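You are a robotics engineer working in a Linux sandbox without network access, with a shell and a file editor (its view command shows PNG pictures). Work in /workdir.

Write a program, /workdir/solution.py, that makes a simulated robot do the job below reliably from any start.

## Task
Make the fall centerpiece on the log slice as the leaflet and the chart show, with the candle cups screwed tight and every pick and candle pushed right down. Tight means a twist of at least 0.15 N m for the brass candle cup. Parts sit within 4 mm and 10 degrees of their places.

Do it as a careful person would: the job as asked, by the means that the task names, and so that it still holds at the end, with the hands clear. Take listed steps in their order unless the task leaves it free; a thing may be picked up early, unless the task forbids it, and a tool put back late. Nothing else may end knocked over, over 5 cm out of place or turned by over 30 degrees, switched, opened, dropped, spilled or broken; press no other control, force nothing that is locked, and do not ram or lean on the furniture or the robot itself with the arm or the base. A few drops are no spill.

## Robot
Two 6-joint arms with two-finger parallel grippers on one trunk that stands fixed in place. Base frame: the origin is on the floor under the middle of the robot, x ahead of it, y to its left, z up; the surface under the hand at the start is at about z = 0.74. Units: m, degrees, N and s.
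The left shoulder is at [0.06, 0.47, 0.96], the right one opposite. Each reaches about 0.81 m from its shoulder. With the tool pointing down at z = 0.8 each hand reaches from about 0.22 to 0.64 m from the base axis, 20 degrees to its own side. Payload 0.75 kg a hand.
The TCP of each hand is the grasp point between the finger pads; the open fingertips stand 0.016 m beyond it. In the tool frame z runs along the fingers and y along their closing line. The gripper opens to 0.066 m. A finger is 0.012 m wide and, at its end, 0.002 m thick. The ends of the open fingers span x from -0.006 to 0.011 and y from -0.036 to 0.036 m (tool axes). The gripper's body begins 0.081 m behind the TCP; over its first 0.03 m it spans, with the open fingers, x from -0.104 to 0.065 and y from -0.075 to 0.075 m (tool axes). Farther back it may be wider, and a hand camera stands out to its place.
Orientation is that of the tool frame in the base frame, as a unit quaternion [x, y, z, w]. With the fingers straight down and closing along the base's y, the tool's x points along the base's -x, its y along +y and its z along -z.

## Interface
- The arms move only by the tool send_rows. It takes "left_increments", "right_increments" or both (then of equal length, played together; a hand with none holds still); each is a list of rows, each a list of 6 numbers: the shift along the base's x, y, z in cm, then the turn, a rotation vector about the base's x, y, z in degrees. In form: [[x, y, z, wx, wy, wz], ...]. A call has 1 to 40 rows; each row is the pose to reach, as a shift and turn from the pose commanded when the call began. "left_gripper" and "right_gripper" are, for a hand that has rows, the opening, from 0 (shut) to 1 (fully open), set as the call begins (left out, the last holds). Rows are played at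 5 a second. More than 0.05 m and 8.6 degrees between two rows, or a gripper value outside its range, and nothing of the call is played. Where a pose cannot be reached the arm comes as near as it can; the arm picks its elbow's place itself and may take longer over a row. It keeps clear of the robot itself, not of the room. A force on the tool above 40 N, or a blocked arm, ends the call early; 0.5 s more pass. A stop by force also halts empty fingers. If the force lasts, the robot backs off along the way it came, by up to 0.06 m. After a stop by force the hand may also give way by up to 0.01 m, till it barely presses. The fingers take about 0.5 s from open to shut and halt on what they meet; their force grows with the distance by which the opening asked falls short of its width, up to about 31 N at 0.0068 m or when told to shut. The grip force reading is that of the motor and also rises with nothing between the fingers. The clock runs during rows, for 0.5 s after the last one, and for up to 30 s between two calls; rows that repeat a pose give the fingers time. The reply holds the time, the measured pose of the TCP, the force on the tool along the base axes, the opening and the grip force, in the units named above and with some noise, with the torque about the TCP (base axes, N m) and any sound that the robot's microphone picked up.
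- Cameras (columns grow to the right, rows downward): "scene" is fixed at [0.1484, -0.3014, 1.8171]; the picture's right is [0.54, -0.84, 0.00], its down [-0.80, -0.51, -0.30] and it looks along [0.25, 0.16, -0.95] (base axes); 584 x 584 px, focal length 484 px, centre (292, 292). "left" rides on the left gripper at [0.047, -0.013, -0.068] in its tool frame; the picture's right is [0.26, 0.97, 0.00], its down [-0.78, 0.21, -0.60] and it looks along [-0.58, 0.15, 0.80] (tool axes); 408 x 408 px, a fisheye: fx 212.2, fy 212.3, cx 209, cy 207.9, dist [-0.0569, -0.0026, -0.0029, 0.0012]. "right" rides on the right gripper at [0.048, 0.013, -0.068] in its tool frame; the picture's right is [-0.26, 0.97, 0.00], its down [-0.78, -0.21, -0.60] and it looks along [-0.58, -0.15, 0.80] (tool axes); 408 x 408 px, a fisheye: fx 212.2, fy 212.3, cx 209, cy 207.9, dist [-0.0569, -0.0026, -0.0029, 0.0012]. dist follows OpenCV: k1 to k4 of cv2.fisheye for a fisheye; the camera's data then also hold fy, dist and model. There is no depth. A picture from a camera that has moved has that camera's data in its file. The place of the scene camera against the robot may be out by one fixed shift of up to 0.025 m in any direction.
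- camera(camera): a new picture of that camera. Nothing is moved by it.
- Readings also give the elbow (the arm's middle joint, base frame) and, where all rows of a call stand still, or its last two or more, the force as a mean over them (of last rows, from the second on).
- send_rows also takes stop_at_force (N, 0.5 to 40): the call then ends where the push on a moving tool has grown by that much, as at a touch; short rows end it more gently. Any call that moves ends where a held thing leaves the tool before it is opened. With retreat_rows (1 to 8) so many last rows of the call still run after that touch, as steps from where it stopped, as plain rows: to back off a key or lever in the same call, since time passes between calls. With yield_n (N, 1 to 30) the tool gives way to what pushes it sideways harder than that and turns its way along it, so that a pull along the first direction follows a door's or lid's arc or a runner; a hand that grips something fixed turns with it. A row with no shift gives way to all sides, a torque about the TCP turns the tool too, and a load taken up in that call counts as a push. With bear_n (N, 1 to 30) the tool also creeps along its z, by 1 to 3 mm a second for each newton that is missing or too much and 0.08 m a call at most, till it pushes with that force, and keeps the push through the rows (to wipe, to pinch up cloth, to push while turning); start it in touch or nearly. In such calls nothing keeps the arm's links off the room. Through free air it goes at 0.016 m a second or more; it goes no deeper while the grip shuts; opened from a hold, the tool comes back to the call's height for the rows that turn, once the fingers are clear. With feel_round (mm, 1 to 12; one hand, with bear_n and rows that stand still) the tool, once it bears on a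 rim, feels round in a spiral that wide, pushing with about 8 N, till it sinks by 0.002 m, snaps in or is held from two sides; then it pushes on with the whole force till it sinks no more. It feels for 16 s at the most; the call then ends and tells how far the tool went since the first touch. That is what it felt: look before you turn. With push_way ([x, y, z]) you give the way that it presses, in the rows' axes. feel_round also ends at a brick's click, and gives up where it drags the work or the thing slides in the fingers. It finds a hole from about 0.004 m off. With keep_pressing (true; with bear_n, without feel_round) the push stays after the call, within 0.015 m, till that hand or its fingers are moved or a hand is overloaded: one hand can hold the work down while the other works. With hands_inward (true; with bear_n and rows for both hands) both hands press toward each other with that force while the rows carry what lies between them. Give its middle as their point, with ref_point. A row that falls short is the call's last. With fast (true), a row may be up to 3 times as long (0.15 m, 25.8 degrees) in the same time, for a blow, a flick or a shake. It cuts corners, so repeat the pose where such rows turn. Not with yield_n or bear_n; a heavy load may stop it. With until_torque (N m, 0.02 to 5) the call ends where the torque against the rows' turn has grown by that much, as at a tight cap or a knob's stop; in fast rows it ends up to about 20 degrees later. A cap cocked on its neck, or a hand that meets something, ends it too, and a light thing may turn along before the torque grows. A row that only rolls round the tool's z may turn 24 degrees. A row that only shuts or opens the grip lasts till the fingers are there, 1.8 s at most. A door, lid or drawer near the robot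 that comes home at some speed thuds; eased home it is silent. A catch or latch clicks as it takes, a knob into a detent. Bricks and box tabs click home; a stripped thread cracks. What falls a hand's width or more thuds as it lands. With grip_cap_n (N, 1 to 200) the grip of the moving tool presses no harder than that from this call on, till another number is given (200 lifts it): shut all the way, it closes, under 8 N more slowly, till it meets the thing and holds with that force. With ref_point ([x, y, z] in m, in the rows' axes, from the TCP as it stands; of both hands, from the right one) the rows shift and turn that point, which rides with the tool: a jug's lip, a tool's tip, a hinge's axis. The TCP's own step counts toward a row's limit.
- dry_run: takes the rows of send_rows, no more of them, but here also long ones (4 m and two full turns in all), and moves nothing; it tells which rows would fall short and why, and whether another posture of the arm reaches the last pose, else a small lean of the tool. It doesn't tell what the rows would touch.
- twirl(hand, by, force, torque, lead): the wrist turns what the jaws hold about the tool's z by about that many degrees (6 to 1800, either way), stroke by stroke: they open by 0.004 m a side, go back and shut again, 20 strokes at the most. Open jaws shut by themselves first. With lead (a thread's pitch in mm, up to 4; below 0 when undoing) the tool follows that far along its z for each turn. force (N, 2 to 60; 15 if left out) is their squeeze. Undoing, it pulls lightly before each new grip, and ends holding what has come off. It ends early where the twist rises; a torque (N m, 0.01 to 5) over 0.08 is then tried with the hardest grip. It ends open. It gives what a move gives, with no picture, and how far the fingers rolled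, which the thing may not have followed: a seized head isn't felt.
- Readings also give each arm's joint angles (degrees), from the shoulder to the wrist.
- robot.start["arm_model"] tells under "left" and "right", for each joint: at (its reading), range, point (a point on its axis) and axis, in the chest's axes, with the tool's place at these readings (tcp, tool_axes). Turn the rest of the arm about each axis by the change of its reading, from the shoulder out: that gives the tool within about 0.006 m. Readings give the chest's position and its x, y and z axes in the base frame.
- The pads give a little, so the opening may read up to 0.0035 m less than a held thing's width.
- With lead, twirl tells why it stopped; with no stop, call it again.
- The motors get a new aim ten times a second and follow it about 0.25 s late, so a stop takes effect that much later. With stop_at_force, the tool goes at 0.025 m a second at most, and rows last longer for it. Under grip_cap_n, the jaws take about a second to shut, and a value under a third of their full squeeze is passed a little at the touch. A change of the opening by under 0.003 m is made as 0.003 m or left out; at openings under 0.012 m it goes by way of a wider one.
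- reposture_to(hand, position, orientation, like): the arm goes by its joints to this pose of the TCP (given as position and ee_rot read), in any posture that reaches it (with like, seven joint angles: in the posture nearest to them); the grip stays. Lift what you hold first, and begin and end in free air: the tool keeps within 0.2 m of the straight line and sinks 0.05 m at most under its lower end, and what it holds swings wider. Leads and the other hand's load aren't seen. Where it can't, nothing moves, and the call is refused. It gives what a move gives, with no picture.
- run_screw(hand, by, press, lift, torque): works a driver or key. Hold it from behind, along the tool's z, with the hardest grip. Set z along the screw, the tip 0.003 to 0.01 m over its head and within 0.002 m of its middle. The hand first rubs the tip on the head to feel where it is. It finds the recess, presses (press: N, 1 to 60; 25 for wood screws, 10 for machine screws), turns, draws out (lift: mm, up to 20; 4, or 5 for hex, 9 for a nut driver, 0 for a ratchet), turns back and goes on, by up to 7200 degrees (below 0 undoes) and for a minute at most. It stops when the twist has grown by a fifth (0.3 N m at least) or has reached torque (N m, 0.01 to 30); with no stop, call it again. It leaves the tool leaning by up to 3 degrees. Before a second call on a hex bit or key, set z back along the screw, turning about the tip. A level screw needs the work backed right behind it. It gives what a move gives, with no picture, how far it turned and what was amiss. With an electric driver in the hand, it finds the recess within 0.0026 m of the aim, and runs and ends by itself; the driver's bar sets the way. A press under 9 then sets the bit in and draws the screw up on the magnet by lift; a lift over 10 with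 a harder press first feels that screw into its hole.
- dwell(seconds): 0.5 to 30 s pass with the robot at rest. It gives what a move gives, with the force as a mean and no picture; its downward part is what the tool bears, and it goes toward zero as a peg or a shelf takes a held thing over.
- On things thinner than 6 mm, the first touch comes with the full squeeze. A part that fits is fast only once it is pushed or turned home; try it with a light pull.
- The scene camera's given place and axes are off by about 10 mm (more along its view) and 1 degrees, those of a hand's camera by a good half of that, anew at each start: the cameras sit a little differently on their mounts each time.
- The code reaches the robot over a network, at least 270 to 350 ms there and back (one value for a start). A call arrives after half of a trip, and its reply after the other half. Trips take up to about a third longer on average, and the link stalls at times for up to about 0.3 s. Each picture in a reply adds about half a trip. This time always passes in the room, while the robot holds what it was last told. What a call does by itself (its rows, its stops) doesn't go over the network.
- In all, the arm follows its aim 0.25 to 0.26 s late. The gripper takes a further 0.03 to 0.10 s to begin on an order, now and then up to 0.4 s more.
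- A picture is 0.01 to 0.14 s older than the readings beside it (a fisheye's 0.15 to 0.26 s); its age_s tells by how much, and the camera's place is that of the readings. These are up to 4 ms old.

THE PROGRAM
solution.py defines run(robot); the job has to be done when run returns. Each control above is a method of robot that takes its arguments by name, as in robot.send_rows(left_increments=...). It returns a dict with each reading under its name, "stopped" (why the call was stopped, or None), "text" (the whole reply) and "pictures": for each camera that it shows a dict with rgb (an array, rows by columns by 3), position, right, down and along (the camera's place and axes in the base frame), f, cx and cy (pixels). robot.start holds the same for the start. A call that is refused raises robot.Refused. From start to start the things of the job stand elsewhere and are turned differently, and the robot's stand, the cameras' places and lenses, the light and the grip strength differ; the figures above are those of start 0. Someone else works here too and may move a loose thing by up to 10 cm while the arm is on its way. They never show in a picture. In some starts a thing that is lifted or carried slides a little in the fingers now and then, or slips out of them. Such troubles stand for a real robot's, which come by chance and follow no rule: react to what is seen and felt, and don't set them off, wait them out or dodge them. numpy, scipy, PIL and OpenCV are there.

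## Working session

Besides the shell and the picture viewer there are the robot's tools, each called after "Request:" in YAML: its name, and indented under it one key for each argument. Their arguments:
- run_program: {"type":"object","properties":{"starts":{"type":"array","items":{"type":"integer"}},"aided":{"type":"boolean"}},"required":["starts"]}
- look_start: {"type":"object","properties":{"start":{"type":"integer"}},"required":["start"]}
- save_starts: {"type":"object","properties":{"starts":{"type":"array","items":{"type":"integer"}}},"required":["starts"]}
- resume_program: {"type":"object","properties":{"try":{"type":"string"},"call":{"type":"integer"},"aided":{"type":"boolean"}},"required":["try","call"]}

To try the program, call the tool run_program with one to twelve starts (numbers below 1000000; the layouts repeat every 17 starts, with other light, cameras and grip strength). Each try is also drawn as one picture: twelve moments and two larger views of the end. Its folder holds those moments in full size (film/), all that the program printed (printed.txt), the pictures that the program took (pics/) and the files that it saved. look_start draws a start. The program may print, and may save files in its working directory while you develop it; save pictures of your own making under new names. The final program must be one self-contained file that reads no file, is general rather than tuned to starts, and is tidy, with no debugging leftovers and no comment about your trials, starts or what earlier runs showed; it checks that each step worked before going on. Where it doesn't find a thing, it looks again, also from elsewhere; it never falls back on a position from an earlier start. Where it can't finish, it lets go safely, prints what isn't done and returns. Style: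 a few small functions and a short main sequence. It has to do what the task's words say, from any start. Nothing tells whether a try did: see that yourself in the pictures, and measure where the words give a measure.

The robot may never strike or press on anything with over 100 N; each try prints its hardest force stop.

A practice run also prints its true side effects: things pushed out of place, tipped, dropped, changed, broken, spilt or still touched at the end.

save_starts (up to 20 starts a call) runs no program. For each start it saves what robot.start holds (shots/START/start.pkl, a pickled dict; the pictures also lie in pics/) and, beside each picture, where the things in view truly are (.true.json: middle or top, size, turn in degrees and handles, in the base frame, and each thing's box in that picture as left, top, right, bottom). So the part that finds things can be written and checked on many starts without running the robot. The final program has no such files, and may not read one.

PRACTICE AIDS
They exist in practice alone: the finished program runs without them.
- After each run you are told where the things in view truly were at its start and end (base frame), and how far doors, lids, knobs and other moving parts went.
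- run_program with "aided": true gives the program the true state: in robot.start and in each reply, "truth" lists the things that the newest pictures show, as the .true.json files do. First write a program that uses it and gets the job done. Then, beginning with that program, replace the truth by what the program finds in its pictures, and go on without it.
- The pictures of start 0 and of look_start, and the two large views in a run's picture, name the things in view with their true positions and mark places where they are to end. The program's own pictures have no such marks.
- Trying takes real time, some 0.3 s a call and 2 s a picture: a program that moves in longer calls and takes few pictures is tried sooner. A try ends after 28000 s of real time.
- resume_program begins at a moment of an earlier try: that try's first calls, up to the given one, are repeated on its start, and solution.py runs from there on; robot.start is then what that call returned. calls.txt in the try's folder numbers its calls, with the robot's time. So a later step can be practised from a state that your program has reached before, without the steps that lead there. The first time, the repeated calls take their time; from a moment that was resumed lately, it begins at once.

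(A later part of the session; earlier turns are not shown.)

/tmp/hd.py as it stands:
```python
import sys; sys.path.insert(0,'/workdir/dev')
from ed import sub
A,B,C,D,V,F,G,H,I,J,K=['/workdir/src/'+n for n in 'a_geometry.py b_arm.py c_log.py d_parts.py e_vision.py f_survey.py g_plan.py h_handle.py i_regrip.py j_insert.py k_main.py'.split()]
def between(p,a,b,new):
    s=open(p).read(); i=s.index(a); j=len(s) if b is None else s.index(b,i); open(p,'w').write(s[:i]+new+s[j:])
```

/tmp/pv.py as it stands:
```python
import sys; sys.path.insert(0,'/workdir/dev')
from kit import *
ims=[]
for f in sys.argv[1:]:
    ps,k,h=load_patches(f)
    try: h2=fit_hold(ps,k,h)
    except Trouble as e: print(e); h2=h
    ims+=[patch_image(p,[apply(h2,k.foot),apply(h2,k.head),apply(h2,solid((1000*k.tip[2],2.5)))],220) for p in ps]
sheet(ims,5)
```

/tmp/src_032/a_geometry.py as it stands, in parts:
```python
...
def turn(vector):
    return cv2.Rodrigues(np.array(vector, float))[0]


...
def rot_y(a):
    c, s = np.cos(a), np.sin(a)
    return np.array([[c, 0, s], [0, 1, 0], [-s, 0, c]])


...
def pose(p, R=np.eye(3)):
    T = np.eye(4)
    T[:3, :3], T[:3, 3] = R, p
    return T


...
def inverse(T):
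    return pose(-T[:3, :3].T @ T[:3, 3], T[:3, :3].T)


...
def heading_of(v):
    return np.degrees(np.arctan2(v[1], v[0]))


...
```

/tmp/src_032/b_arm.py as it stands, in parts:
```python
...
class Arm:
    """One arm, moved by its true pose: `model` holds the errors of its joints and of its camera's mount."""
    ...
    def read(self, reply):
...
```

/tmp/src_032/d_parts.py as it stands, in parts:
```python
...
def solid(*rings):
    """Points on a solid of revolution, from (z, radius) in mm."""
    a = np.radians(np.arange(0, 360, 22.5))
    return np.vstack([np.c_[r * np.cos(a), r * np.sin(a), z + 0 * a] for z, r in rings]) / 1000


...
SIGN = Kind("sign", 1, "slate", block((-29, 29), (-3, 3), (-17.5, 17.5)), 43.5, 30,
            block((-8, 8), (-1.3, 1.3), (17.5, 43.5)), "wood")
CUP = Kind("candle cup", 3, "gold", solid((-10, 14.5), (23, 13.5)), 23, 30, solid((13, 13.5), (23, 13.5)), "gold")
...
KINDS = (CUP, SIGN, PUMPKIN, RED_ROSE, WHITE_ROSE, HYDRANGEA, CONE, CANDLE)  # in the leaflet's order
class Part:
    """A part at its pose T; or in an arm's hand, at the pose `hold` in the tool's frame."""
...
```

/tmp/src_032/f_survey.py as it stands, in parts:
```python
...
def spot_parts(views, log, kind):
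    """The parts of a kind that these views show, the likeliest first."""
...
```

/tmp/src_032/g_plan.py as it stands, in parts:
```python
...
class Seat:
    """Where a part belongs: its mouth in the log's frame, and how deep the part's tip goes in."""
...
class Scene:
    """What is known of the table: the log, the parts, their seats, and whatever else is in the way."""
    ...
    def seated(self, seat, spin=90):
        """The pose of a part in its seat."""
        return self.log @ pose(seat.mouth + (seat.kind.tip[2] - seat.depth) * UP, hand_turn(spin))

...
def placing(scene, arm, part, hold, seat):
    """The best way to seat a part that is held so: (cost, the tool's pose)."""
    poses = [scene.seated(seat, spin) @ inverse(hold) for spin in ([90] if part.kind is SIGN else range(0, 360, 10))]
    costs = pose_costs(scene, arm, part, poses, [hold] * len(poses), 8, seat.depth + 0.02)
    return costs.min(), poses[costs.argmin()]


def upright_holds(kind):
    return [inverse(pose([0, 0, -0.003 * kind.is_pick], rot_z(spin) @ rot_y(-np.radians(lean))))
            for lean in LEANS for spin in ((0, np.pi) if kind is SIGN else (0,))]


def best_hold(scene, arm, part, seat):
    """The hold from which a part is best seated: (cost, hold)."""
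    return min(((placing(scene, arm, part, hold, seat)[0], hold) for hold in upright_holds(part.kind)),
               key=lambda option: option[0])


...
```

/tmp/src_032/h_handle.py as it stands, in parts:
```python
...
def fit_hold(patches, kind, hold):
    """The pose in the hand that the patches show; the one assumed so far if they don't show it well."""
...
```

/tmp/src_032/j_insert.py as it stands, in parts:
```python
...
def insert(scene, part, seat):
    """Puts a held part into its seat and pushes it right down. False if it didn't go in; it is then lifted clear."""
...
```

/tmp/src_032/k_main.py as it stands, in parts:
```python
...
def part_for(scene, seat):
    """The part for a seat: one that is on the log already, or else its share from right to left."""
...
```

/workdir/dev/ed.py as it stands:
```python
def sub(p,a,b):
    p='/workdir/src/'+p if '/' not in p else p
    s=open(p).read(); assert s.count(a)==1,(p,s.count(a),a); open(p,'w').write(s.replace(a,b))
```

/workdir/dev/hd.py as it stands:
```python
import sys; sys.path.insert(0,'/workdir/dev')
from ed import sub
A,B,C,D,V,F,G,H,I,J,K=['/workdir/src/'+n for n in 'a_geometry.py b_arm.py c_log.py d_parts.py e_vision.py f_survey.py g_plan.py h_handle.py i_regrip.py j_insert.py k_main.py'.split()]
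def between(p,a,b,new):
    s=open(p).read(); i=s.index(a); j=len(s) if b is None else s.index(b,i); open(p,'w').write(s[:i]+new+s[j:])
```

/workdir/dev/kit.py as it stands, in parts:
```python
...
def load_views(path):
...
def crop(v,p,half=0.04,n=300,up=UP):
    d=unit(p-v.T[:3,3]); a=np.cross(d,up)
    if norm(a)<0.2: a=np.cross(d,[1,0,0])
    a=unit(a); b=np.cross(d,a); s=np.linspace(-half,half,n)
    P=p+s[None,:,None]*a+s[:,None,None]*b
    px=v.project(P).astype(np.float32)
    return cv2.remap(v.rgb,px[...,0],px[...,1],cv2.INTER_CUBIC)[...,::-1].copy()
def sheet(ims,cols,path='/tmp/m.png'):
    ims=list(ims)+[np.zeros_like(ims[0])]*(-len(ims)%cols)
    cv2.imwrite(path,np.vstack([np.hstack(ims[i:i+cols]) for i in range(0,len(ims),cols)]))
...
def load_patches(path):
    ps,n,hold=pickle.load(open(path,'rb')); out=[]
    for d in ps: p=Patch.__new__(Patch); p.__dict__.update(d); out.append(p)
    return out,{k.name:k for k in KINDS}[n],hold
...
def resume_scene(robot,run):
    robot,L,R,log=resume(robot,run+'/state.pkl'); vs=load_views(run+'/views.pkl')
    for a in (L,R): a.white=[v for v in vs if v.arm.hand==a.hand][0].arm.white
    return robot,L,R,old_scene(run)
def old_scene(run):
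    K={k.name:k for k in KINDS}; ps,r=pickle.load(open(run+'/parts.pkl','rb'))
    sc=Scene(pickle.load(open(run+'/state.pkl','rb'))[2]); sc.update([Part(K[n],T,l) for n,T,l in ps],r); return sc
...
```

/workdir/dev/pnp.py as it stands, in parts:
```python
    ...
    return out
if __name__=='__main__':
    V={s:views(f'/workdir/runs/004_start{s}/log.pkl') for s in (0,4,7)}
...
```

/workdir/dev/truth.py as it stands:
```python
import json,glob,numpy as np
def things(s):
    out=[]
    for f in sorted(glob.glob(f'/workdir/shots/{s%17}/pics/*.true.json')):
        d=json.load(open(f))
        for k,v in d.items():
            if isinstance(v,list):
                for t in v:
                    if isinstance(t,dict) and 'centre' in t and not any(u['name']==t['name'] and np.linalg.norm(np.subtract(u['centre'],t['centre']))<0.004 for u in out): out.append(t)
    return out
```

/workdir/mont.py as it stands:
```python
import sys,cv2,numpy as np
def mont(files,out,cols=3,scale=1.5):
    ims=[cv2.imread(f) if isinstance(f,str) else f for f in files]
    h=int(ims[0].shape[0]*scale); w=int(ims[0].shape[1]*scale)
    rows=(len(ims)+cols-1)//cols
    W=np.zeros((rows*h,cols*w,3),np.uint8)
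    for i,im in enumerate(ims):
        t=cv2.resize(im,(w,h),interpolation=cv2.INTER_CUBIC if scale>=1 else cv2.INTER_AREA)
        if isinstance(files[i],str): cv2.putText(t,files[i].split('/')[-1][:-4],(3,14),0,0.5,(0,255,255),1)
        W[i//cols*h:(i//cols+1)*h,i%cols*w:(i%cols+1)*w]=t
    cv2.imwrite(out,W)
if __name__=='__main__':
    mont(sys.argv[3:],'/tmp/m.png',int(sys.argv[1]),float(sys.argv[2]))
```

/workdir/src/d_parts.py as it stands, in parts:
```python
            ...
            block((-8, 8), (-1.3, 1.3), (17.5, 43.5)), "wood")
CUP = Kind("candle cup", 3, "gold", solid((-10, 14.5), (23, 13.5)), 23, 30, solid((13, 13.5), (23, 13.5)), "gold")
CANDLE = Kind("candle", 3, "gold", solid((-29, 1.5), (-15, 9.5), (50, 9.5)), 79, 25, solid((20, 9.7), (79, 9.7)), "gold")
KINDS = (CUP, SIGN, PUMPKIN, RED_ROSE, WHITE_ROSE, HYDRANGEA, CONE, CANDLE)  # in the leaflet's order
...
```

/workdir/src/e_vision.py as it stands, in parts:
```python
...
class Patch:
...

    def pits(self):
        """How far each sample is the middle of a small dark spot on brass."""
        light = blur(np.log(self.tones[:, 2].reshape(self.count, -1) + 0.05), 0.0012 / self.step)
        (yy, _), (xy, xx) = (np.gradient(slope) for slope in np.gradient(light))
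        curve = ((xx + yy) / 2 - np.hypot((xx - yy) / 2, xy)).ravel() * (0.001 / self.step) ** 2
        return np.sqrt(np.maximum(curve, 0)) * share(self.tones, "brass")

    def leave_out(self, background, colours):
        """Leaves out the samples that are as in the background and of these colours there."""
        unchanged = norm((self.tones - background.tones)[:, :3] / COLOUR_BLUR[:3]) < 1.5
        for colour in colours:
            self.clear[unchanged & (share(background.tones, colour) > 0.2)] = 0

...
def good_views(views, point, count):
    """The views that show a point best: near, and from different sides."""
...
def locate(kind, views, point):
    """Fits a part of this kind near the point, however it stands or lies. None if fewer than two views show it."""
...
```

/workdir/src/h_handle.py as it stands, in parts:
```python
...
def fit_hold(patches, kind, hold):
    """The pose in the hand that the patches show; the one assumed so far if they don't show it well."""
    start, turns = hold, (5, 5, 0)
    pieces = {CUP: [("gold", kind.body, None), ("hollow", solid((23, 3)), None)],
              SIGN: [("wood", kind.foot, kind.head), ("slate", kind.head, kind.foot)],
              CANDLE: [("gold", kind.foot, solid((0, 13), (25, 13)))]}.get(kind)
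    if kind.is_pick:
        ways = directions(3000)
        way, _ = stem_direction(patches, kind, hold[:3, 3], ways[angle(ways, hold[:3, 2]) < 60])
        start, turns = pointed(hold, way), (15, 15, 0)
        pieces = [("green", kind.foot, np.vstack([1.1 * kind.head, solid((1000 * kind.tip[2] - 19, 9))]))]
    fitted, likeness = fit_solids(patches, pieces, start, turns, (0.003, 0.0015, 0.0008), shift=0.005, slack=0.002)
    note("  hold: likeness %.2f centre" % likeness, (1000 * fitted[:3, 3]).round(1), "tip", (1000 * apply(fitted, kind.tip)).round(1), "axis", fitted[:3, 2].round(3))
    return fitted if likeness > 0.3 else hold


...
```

View /tmp/m.png

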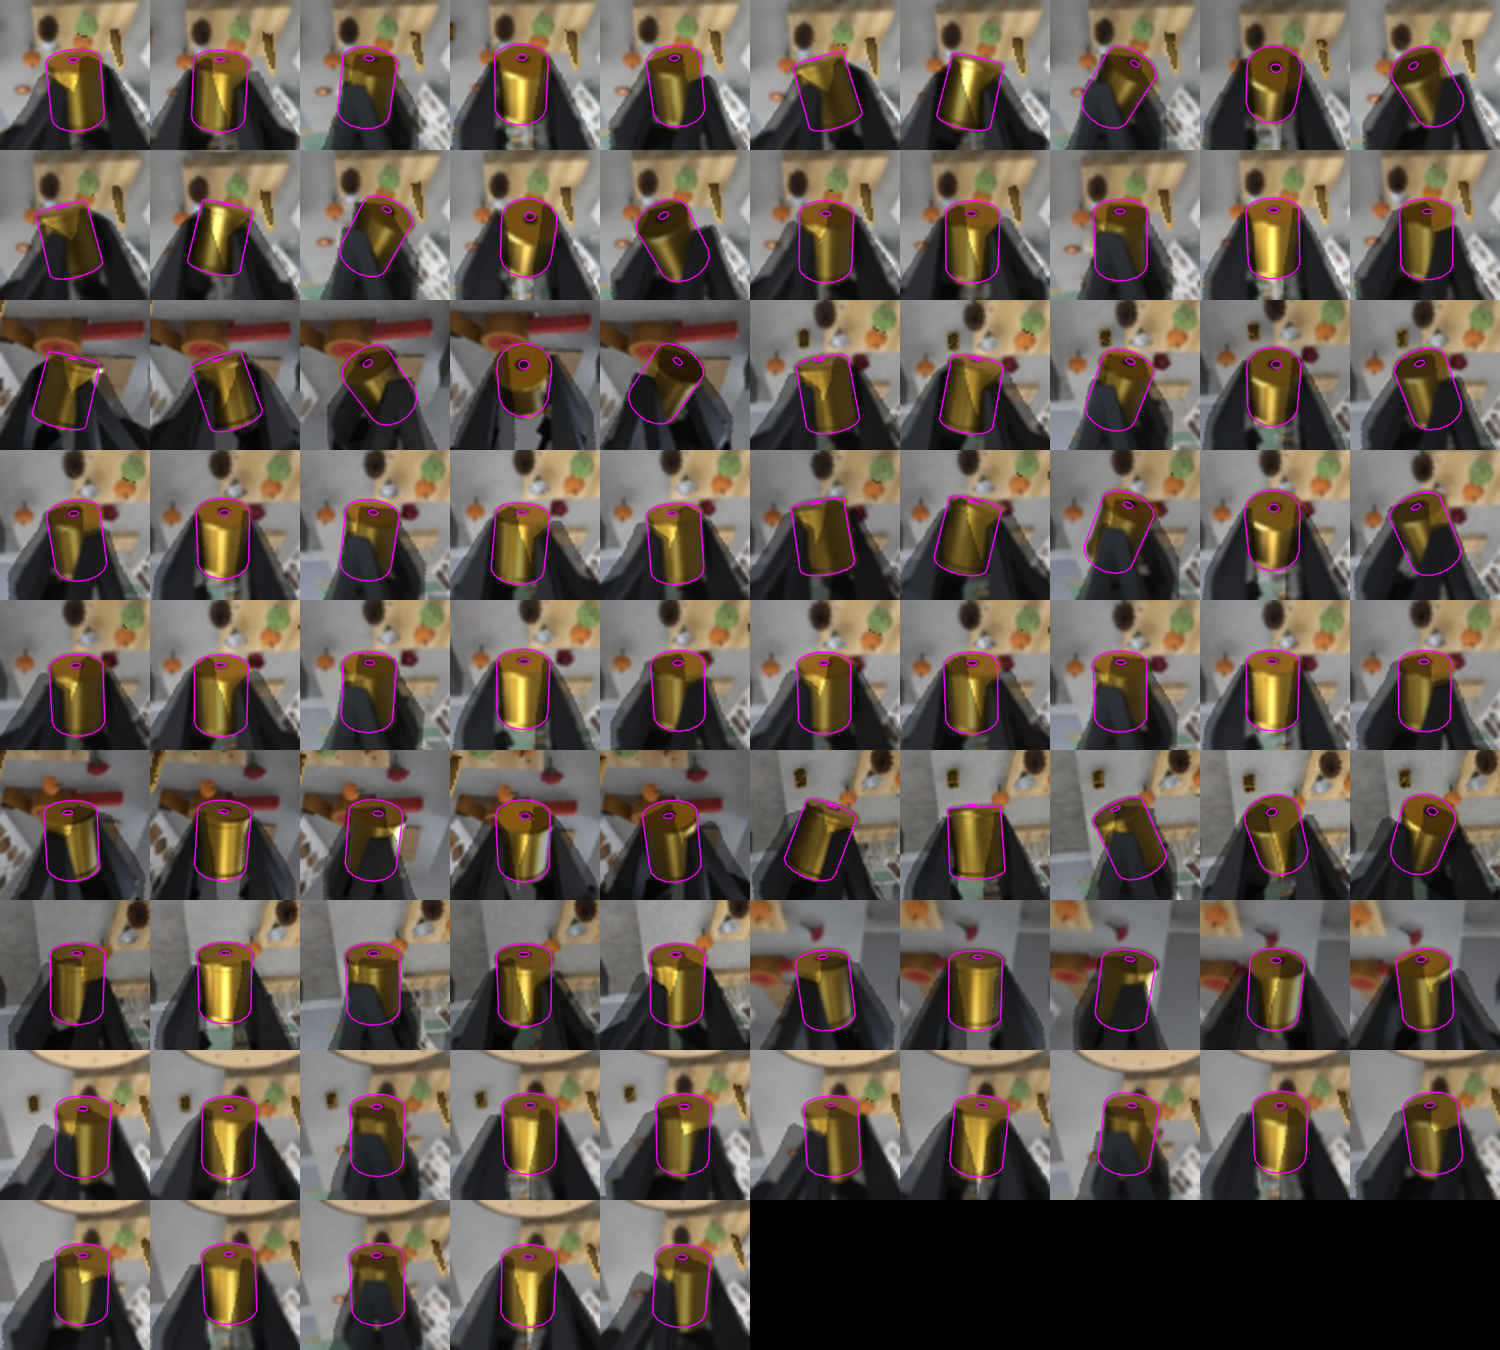

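```bash
cd /workdir && cat > /tmp/e1.py <<'E'
exec(open('/workdir/dev/hd.py').read())
between(V,'    def pits(self):','    def leave_out(self','')
sub(D,'solid((13, 13.5), (23, 13.5)), "gold")','solid((13, 13.5), (23, 13.5)), "brass")')
sub(D,'solid((20, 9.7), (79, 9.7)), "gold")','solid((20, 9.7), (79, 9.7)), "brass")')
sub(H,'''{CUP: [("gold", kind.body, None), ("hollow", solid((23, 3)), None)],''','''{CUP: [("brass", kind.body, None)],''')
sub(H,'''CANDLE: [("gold", kind.foot''','''CANDLE: [("brass", kind.foot''')
sub(H,'slack=0.002)','slack=0.003)')
E
python3 /tmp/e1.py; ls runs/032_start15/patch*|tail -3; grep -A0 "hold:" runs/032_start15/notes.txt | tail -3;  grep -A0 "hold:" runs/032_start13/notes.txt | tail -1; python3 /tmp/pv.py $(ls runs/032_start15/patch*|tail -3) $(ls runs/032_start13/patch*|tail -1) | grep hold
cat > /tmp/ld.py <<'E'
import sys,glob,types; sys.path.insert(0,'/workdir/dev')
from kit import *
import kit
def offline(run,n):
    d=pickle.load(open('runs/%s/snap%04d.pkl'%(run,n),'rb')); K={k.name:k for k in KINDS}
    sc=Scene(d['log']); sc.bad_grasps=d['bad']; sc.corner,sc.step,room,sc.back=d['room']; sc.room=room.astype(np.float32)
    for nm,T,l,s in d['parts']:
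        p=Part(K[nm],T,l); p.seat=None if s is None else sc.seats[s] if isinstance(s,int) else Seat(K[nm],*s); sc.parts.append(p)
    arms=[]
    for h,(m,w,aim) in zip(('right','left'),d['arms']):
        a=Arm.__new__(Arm); a.hand,a.model,a.white,a.aim=h,m,w,aim; arms.append(a)
    arms[0].other,arms[1].other=arms[1],arms[0]
    return sc,arms
E
cat > /tmp/s1.py <<'E'
exec(open('/tmp/ld.py').read())
ims=[]
for run,n in (('032_start0',1569),('032_start9',1564),('032_start13',1761)):
    sc,arms=offline(run,n); vs=load_views('runs/%s/views%04d.pkl'%(run,n)); out=run+' '
    for s in sc.seats:
        T=sc.seated(s); 
        if s.kind is not SIGN and not any(p.seat is s for p in sc.parts): continue
        p=locate(s.kind,vs,T[:3,3])
        out+=' | %s %d %s t%d'%(s.kind.name[:4],100*p.likeness,(1000*(p.centre-T[:3,3])).round().astype(int),p.tilt)
        if s.kind is SIGN: ims+=[crop(v,T[:3,3],0.06,200) for v in good_views(vs,T[:3,3],6)]
    print(out)
    print([ (round(p.likeness,2),(1000*p.centre).round()) for p in spot_parts(vs,sc.log,SIGN)], sc.seated(sc.seats[3])[:3,3])
sheet(ims,6)
E
python3 /tmp/s1.py
```

```text
runs/032_start15/patch29.pkl
runs/032_start15/patch30.pkl
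runs/032_start15/patch31.pkl
  hold: likeness 0.99 centre [-0.2 -0.7 -1.2] tip [-0.2  2.  77.8] axis [0.    0.034 0.999]
--
  hold: likeness 0.91 centre [ 0.1  0.4 -5.6] tip [19.4 -1.5 71. ] axis [ 0.244 -0.023  0.969]
  hold: likeness 0.96 centre [ 4.2 -0.2 -7.5] tip [50.9  0.7 56.2] axis [0.59  0.012 0.807]
  hold: likeness 0.92 centre [ 0.1 -0.1 -0.5] tip [36.6 -1.1 69.5] axis [ 0.463 -0.012  0.886]
  hold: likeness 0.97 centre [-0.2 -0.6 -1.1] tip [-0.2  1.9 77.8] axis [0.001 0.032 0.999]
  hold: likeness 0.91 centre [ 1.  -0.3 -4.1] tip [19.7 -1.5 72.7] axis [ 0.236 -0.015  0.972]
  hold: likeness 0.98 centre [ 4.7 -0.6 -6.6] tip [51.3  0.9 57.2] axis [0.59  0.019 0.807]
032_start0  | cand 75 [ 0  0 -1] t0 | cand 74 [ 0  1 -1] t0 | cand 78 [ 0  0 -1] t0 | sign 2 [ 0 -1  2] t0
[] [ 0.2441 -0.1154  0.7955]
032_start9  | cand 75 [ 0  0 -1] t0 | cand 79 [ 0  1 -1] t0 | cand 76 [ 0  0 -1] t0 | sign 49 [ 1 -3  4] t0 | pump 96 [0 2 1] t156 | pump 96 [0 0 0] t0 | pump 94 [0 1 0] t0 | pump 97 [0 0 0] t0 | red  81 [0 5 1] t0 | red  88 [1 0 2] t0 | whit 81 [ 0 -3  6] t0 | whit 84 [-1  0  5] t0 | hydr 94 [2 1 2] t0
[] [ 0.3698 -0.0133  0.7955]
032_start13  | cand 73 [ 0  0 -1] t0 | cand 79 [ 0  0 -1] t0 | cand 78 [ 0 -1 -1] t0 | sign -3 [-3 -5 -1] t0 | pump 96 [0 0 0] t44 | pump 94 [1 0 0] t154 | pump 92 [0 2 0] t0 | pump 92 [ 0 -2 -1] t0 | red  88 [ 2 -3  3] t0 | red  75 [ 2 -3  3] t0 | whit 76 [-1 -2  7] t0 | whit 78 [ 1 -2  6] t0 | hydr 78 [-2  4  0] t83 | hydr 84 [1 0 1] t105 | pine 85 [1 0 0] t0 | pine 86 [2 0 1] t0
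[] [ 0.306  -0.1878  0.7955]
```

View /tmp/m.png

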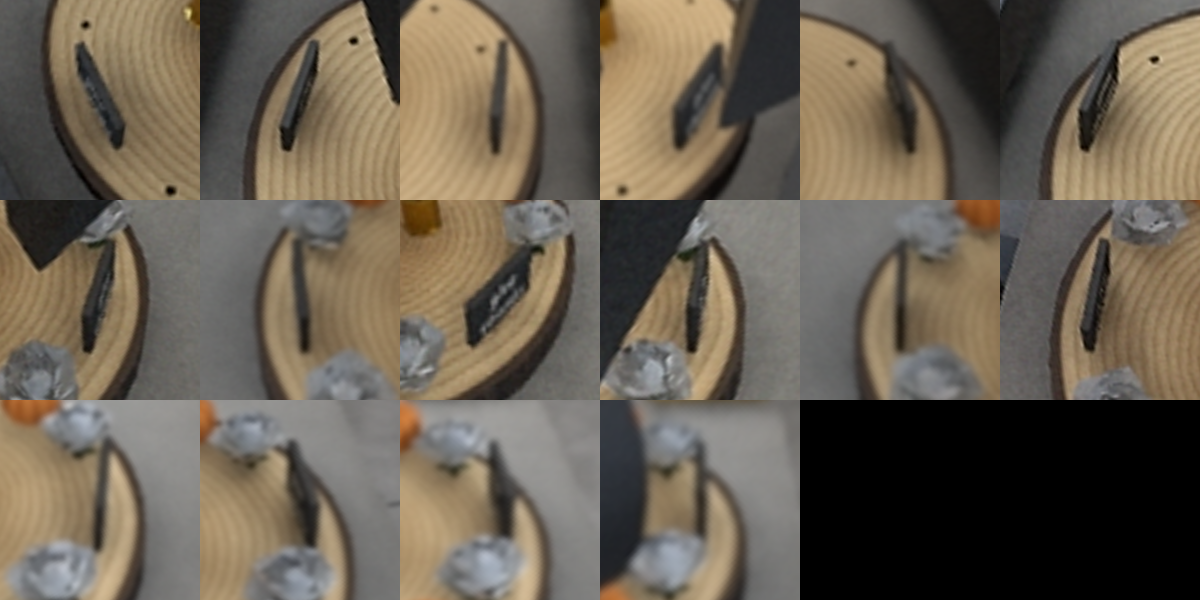

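```bash
cd /workdir && cat > /tmp/s2.py <<'E'
exec(open('/tmp/ld.py').read())
kit.NOTE[0]=open('/dev/null','w')
def show(run,n,seat_i,hand,pats):
    sc,arms=offline(run,n); arm=arms[hand=='left']; seat=sc.seats[seat_i]; part=part_for(sc,seat)
    print(run,seat.kind.name,'seat',sc.seated(seat)[:3,3],'part',part.centre,part.tilt)
    for a in arms: print('  ',a.hand,'by lean',[round(min(placing(sc,a,part,h,seat)[0],99)) for h in upright_holds(part.kind)])
    for f in pats:
        ps,k,h=load_patches('runs/%s/patch%02d.pkl'%(run,f)); h2=fit_hold(ps,k,h)
        print('   patch',f,k.name,'prior',h[:3,2].round(2),round(placing(sc,arm,part,h,seat)[0],1),'fit',(1e3*h2[:3,3]).round(),h2[:3,2].round(2),h2[:3,1].round(2),round(placing(sc,arm,part,h2,seat)[0],1))
print(LEANS)
show('032_start0',1403,3,'left',[9,10])
show('032_start13',547,3,'left',[4,5,6])
show('032_start9',1273,13,'left',[16,17,18,19])
E
python3 /tmp/s2.py; grep -h -A0 "^plan" runs/032_start9/notes.txt | tail -1;  grep -h -A0 "^plan" runs/032_start13/notes.txt | tail -2; grep "^survey" runs/032_start13/notes.txt | tail -7 | grep -o "can:[^ ]*" | tr '\n' ' '
```

```text
(-35, -25, -15, -7, 0, 7, 14, 21, 27, 32, 37, 42, 50, 60)
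032_start0 sign seat [ 0.2454 -0.1144  0.7955] part [0.4711 0.1704 0.7939] 0.00011459665254114654
   right by lean [37, 9, 3, 7, 2, 3, 1, 1, 0, 0, 1, 1, 3, 1, 6, 2, 8, 3, 9, 4, 9, 5, 11, 7, 99, 11, 99, 99]
   left by lean [38, 99, 3, 99, 2, 99, 1, 99, 99, 99, 99, 1, 99, 1, 99, 2, 99, 3, 99, 4, 99, 7, 99, 10, 99, 22, 99, 81]
   patch 9 sign prior [-0.13  0.    0.99] 1.1 fit [-0.  0. -0.] [-0.09 -0.02  1.  ] [0.01 1.   0.02] inf
   patch 10 sign prior [-0.13 -0.01  0.99] 0.9 fit [ 3. -0. -1.] [-0.12  0.01  0.99] [ 0.01  1.   -0.01] 0.9
032_start13 sign seat [ 0.3084 -0.1854  0.7955] part [0.5702 0.1237 0.7869] 0.00011459665254114654
   right by lean [5, 5, 3, 4, 2, 2, 1, 1, 0, 0, 1, 1, 2, 1, 4, 2, 4, 3, 5, 4, 5, 5, 7, 7, 11, 11, 21, 20]
   left by lean [99, 99, 99, 99, 99, 99, 99, 99, 99, 99, 99, 99, 99, 99, 99, 99, 99, 99, 99, 99, 99, 5, 99, 7, 99, 13, 99, 23]
   patch 4 sign prior [-0.26  0.    0.97] inf fit [ 3. -1. -0.] [-0.24  0.07  0.97] [ 0.03  1.   -0.06] inf
   patch 5 sign prior [ 0.6  -0.01  0.8 ] 5.1 fit [2. 0. 2.] [ 0.57 -0.01  0.82] [-0.01 -1.   -0.  ] inf
   patch 6 sign prior [ 0.59 -0.01  0.8 ] inf fit [ 0. -1. -0.] [0.63 0.03 0.77] [ 0.03 -1.    0.02] 6.0
032_start9 hydrangea seat [ 0.6079 -0.0027  0.799 ] part [0.5491 0.2711 0.7962] 0.00011459665254114654
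   right by lean [99, 99, 99, 99, 99, 99, 99, 99, 99, 99, 99, 62, 87, 97]
   left by lean [99, 99, 99, 99, 99, 99, 99, 99, 99, 99, 99, 13, 52, 81]
   patch 16 hydrangea prior [ 0.67 -0.    0.75] inf fit [-0.  0. -1.] [0.68 0.02 0.74] [-0.18 -0.97  0.19] 33.7
   patch 17 hydrangea prior [ 0.66 -0.    0.75] inf fit [ 2. -0.  1.] [0.72 0.04 0.7 ] [-0.47  0.77  0.44] 45.6
   patch 18 hydrangea prior [0.67 0.   0.75] inf fit [ 0. -0. -1.] [0.69 0.   0.72] [-0.46  0.77  0.44] 37.7
   patch 19 hydrangea prior [ 0.66 -0.    0.75] inf fit [2. 2. 1.] [ 0.64 -0.04  0.76] [-0.47  0.77  0.44] inf
plan hydrangea left  [  inf  20.4  36.1 176.7]
--
plan candle left halt [ inf  inf 22.6  inf]
can:92(569,53,820)t0 can:91(566,198,816)t0 can:89(571,-464,828)t0 can:94(571,-464,825)t0 can:92(566,198,816)t0 can:91(566,198,817)t0 can:90(571,-464,828)t0 can:91(565,198,818)t0 can:90(571,-464,829)t0 can:91(571,-464,828)t0 can:91(566,198,818)t0 can:91(566,198,817)t0 can:90(572,-464,828)t0 can:91(566,197,817)t0 can:89(573,-464,827)t0 
```

```bash
cd /workdir && cat > /tmp/s3.py <<'E'
exec(open('/tmp/ld.py').read())
import os
def layout(run):
    sc=old_scene(run); s=pickle.load(open(run+'/state.pkl','rb')); arms=[]
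    for h,m in (('right',s[1]),('left',s[0])):
        a=Arm.__new__(Arm); a.hand,a.model=h,m; arms.append(a)
    arms[0].other,arms[1].other=arms[1],arms[0]
    return sc,arms
if __name__=='__main__':
  for run in sorted(SURVEYS,key=lambda r:int(r.split('start')[1])):
    sc,arms=layout(run); out='%2s log %s %d:'%(run.split('start')[1],(1000*sc.log[:2,3]).round().astype(int),heading_of(sc.log[:3,0]))
    for seat in sc.seats:
        part=part_for(sc,seat)
        c=[best_hold(sc,a,part,seat)[0] for a in arms]
        if min(c)>4:
            ext=[(placing(sc,a,part,inverse(pose([0,0,-0.003],rot_y(-np.radians(l))@turn([np.radians(s),0,0]))),seat)[0],l,s,a.hand[0]) for a in arms for l in (-50,-42,-35,-25,14,25,32,37,42) for s in (-20,-10,10,20)] if part.kind.is_pick else [(99,0,0,'')]
            out+=' %s%d %d (ext %d %d %d %s)'%(seat.kind.name[:3],sc.seats.index(seat),min(c),*min(ext))
        part.T,part.seat=sc.seated(seat),seat
    print(out,flush=True)
E
python3 /tmp/s3.py; python3 - <<'E'
import pickle,numpy as np
s=pickle.load(open('/workdir/shots/0/start.pkl','rb'))
print([j['range'] for j in s['arm_model']['left']['joints']] if 'joints' in s['arm_model']['left'] else s['arm_model']['left'].keys())
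E
```

```text
 0 log [ 369 -121] -3:
 1 log [485 -74] 0: hyd13 25 (ext 4 25 20 r)
 2 log [ 340 -113] 6:
 4 log [ 457 -134] 0:
 7 log [428  37] -1:
 8 log [453 -93] 0:
 9 log [489 -20] -3: hyd13 12 (ext 7 37 -20 l)
10 log [483 -79] 0: hyd13 25 (ext 3 -25 -20 r)
13 log [ 432 -181] 1:
15 log [436 -59] -1:
dict_keys(['at', 'range', 'point', 'axis', 'slides', 'tcp', 'tool_axes'])
```

```bash
cd /workdir && grep -h "taker shut" runs/0[23]*/notes.txt | awk -F' w ' '{print $2}' | awk '{if($1<0.006) printf "%.1f/%.0f ", 1000*$1,$2}'; echo; grep -h "gripped" runs/0*/notes.txt | awk -F' w ' '{print $2}' | awk '{if($1<0.004) printf "%.1f/%.0f ", 1000*$1,$2}'; echo; grep -B3 -A1 -h "tug 0.[0-3]" runs/0*/notes.txt | cut -c1-190; sed -n 200,208p runs/032_start13/notes.txt | cut -c1-190; cat runs/032_start9/printed.txt | tail -5; cat /tmp/t7.py
```

```text
0.0/24 2.9/31 5.0/31 3.2/26 4.8/27 2.9/27 4.8/27 2.1/27 1.9/27 4.8/24 2.0/24 1.5/33 1.9/33 1.9/34 1.9/33 1.9/34 1.9/33 1.5/32 

   [566 stopped: stopped in row 3 (left hand): the force on the tool passed its limit at 40 N (the readings are from after the stop) (hand on the other arm); the commanded pose is now the me
  taker off [ 0.1 -0.6  0.9] p [299.7  17.1 994.7] tilt 70.5 F [ 0.1  0.6 -0.7] Tq [0.01, 0.0, -0.02] w 0.0466 0.1 stops so far: 1, the hardest at 40 N
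  taker shut p [299.7  16.5 995.4] tilt 70.7 F [ 1.4  0.7 -1.1] Tq [0.0, 0.02, -0.04] w 0.0 23.7 stops so far: 1, the hardest at 40 N
  tug 0.23 p [300.1  18.7 998.2] tilt 71.1 F [ 2.3 -2.7  0.2] Tq [0.04, 0.05, 0.08] w 0.0 24.3 stops so far: 1, the hardest at 40 N
       p [332.9 -13.5 993.8] tilt 70.8 F [-0.1  0.3  0.6] Tq [0.04, 0.05, 0.03] w 0.0 16.6 stops so far: 1, the hardest at 40 N
  lifted p [ 525.3 -671.2  792.5] tilt 0.3 F [ 0.3  0.  -2.6] Tq [0.02, -0.05, 0.0] w 0.0267 11.9 
  pre [ 0.4 -0.5  2.7] [0.915 0.002 0.403]
   slack 3.3 mm
  hold: likeness 0.92 centre [2.9 0.2 0.2] tip [41.6  3.7 16. ] axis [0.923 0.083 0.375]
  regrip 0.07953111121164369 2.6716406864579767e-12
  taker off [-0.6  0.2  0.8] p [362.   21.8 993.2] tilt 56.9 F [-2.1  1.  -0.3] Tq [0.0, 0.02, 0.04] w 0.0176 0.0 
  taker shut p [362.1  22.3 990.3] tilt 56.3 F [-1.1  1.3 -0.2] Tq [0.04, -0.16, 0.12] w 0.0021 27.1 
  tug 0.46 p [361.8  23.4 990.3] tilt 56.5 F [ 3.  -3.6  0.5] Tq [0.0, -0.11, 0.23] w 0.0019 26.6 
       p [332.7  -5.1 984.6] tilt 56.1 F [0.3 0.4 0.1] Tq [0.01, 0.16, -0.18] w 0.0399 15.9 
EXC ~~^^^^^^^^^^^^^^^^^^^
  File "/workdir/src/k_main.py", line 84, in fill
    raise Trouble("a %s could not be put in its place" % seat.kind.name)
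kit.Trouble: a hydrangea could not be put in its place

import sys,types; sys.path.insert(0,'/workdir/dev')
from kit import *
import kit
R,L=[type('A',(),dict(hand=h))() for h in ('right','left')]; R.other,L.other=L,R
kit.hand_over=lambda *a:None
rng=np.random.default_rng(0)
for k in (PUMPKIN,RED_ROSE,CONE,HYDRANGEA,CANDLE):
  for a in (45,64,90,125):
    for arm in (R,L):
        p=Part(k,np.eye(4),1); p.arm=arm; p.hold=pose([0,0,0.003],rot_z(rng.uniform(-.3,.3)+np.pi*rng.integers(2))@rot_y(np.radians(a))); t=time.time()
        print(k.name,a,arm.hand,end='')
        try: regrip(p,upright_holds(k)[rng.integers(3,12)])
        except Trouble as e: print(e)
print(time.time()-t)
for arm in (R,L):
  for a in (-25,0,25):
    for w in (0,8,14,20):
        p=Part(SIGN,np.eye(4),1); p.arm=arm; p.hold=pose([0,0,0.0],rot_y(np.radians(a))@rot_z(np.pi/2))
        try: regrip(p,upright_holds(SIGN)[w])
        except Trouble as e: print(arm.hand,a,w,e)
sc=old_scene(SURVEYS[5])
for s in sc.seats[:3]:
    t=time.time(); c=Part(CUP,sc.seated(s),1); arm,ps=best_stroke(sc,(R,L),c); print(arm.hand,len(ps),angle(ps[0][:3,2],-UP),time.time()-t)
```

```bash
cd /workdir && python3 - <<'E'
import sys; sys.path.insert(0,'dev')
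from truth import things
import json,glob
for s in range(17):
    T=things(s)
    if s==0: print(sorted(set(t['name'] for t in T))); print([t for t in T if 'table' in t['name']][:1])
    print(s,' '.join('%s(%d,%d)'%(t['name'].split()[-1][:4],100*t['centre'][0],100*t['centre'][1]) for t in T if not any(k in t['name'] for k in('pumpkin','rose','hydr','cone','candle','sign','hole','stud','slot'))))
E
python3 mont.py 4 0.6 shots/{0,9,13,5}/pics/*scene.png
```

```text
['drilled log slice', 'green hydrangea pick', 'little chalk sign', 'orange pumpkin pick', 'pine cone pick', 'red rose pick', 'white rose pick', 'yellow taper candle']
[]
0 slic(36,-12)
1 slic(48,-7)
2 slic(34,-11)
3 slic(37,-5)
4 slic(45,-13)
5 slic(37,-1)
6 slic(38,-1)
7 slic(43,3)
8 slic(45,-9)
9 slic(49,-2)
10 slic(48,-7)
11 slic(38,-8)
12 slic(48,-3)
13 slic(43,-18)
14 slic(46,-7)
15 slic(43,-6)
16 slic(45,-7)
```

View /tmp/m.png

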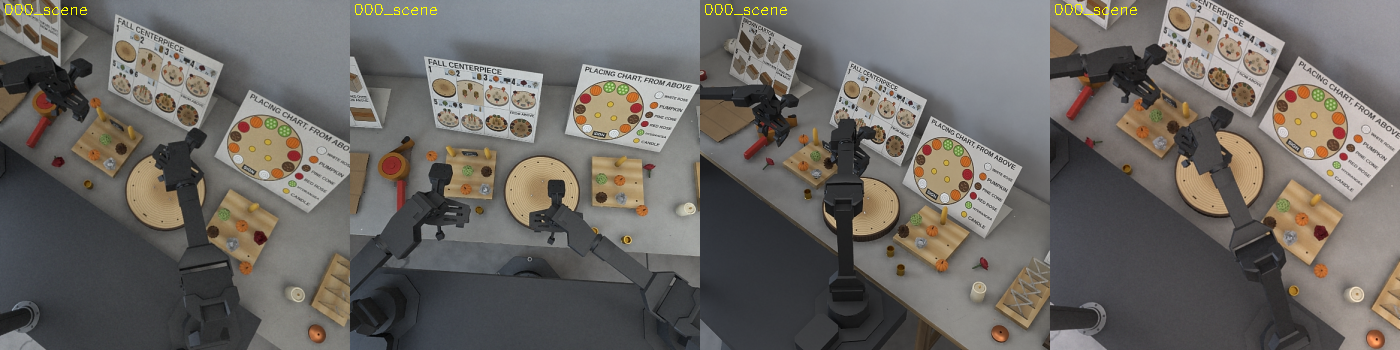

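```bash
cd /workdir && grep -n "394 stopped" runs/032_start9/notes.txt | cut -c1-260; sed -n 62,78p runs/032_start9/notes.txt | cut -c1-150; grep -h -B2 -A1 "OUT OF" runs/032_start1[35]/notes.txt | cut -c1-330; for s in 0 9 13 15; do grep SNAP runs/032_start$s/notes.txt | tail -1; done
```

```text
74:   [394 stopped: stopped in row 40 (right hand): the held thing left the tool; the commanded pose is now the measured one]
  there: likeness 0.90 change [-0.7 -0.1  0. ]
  grip p [466.  -56.8 797.8] tilt 0.7 F [0.8 1.4 4.3] Tq [-0.16, -0.06, -0.02] w 0.0274 32.7 
  stroke to 264 twist 0.07 p [466.8 -57.3 797.2] tilt 0.6 F [ 2.3  2.5 -2.9] Tq [0.04, 0.07, 0.07] w 0.0274 33.0 
  grip p [465.4 -57.3 804.2] tilt 0.9 F [-3.8 -4.8  0.3] Tq [-0.01, -0.12, 0.01] w 0.0274 32.7 
  stroke to 528 twist 0.07 p [467.2 -57.6 803.2] tilt 0.8 F [-3.6 -3.6  0.1] Tq [0.01, -0.12, 0.07] w 0.0274 32.8 
  grip p [464.  -58.  795.5] tilt 1.5 F [0.1 0.5 1.8] Tq [-0.03, 0.0, 0.02] w 0.0274 33.0 
  stroke to 792 twist 0.07 p [465.9 -61.1 795.3] tilt 0.6 F [1.6 0.4 1.4] Tq [0.01, 0.04, 0.07] w 0.027 32.5 
  grip p [469.2 -55.6 805.3] tilt 0.3 F [-3.  -4.  -0.4] Tq [-0.01, -0.05, -0.08] w 0.0263 33.1 
   [383 stopped: stopped in row 15 (right hand): the torque grew by the amount asked; the commanded pose is now the measured one]
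  stroke to 876 twist 0.01 p [469.2 -65.6 804.7] tilt 1.0 F [0.9 0.9 2.7] Tq [0.03, -0.05, 0.01] w 0.0244 33.2 stopped in row 15 (right hand): the tor
  grip p [468.6 -56.3 802. ] tilt 0.3 F [-3.2 -2.1  0. ] Tq [-0.03, -0.03, 0.02] w 0.0263 33.4 
  creep [0.06 0.06 0.08 0.08 0.07 0.07 0.09] p [470.3 -56.5 800.8] tilt 0.9 F [ 2.7 -1.5 11.7] Tq [0.02, -0.02, 0.09] w 0.0255 32.0 
   [394 stopped: stopped in row 40 (right hand): the held thing left the tool; the commanded pose is now the measured one]
  stroke to 1116 twist 0.01 p [441.9 -42.5 789.5] tilt 2.1 F [-1.8 -2.4 -0.3] Tq [0.03, 0.01, 0.01] w 0.0 23.3 stopped in row 40 (right hand): the hel
  grip p [465.6 -57.3 794.8] tilt 0.9 F [-2.2 -3.8  0.4] Tq [0.11, -0.13, -0.05] w 0.0274 32.6 
  creep [0.27 0.22 0.24 0.17 0.2  0.08 0.14] p [466.9 -57.  795.2] tilt 0.1 F [ 3.   1.3 -0.3] Tq [0.0, 0.04, 0.14] w 0.027 32.4 
  DONE candle cup [466. -57. 795.] None
  grip p [ 411.1 -219.1  797.1] tilt 0.5 F [1.3 0.2 2. ] Tq [-0.08, 0.03, -0.02] w 0.0271 26.9 
  creep [0.25 0.29 0.26 0.3  0.28 0.26 0.29] p [ 411.3 -219.7  796.8] tilt 0.4 F [4.3 1.5 9.8] Tq [-0.14, -0.05, 0.29] w 0.0271 27.5 
OUT OF REACH right hand out of reach, approached as far as the arm can: row 1 (row 1: the arm can't take that pose from this posture; short by 0.0 m and 3.0 degrees)
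  DONE candle cup [ 409. -220.  795.] None
--
  poke [ 1.9 -3.2  4.5] p [ 405.9 -106.3  802.1] tilt 29.3 F [-1.1 -2.3  8.1] Tq [-0.11, 0.12, -0.01] w 0.0273 23.7 
  poke [1.2 2.1 4.2] p [ 405.2 -101.1  801.8] tilt 28.8 F [-2.3 -2.   5.1] Tq [-0.03, 0.09, 0.0] w 0.0273 24.1 
OUT OF REACH right hand out of reach, approached as far as the arm can: row 5 (row 5: joint 2, 5 at its end (1 is at the shoulder); short by 0.005 m and 0.0 degrees)
TROUBLE the candle cup does not go into its place
SNAP 1899 t=3777 cpu=88
SNAP 1894 t=4216 cpu=107
SNAP 2116 t=4835 cpu=133
SNAP 3491 t=6764 cpu=90
```

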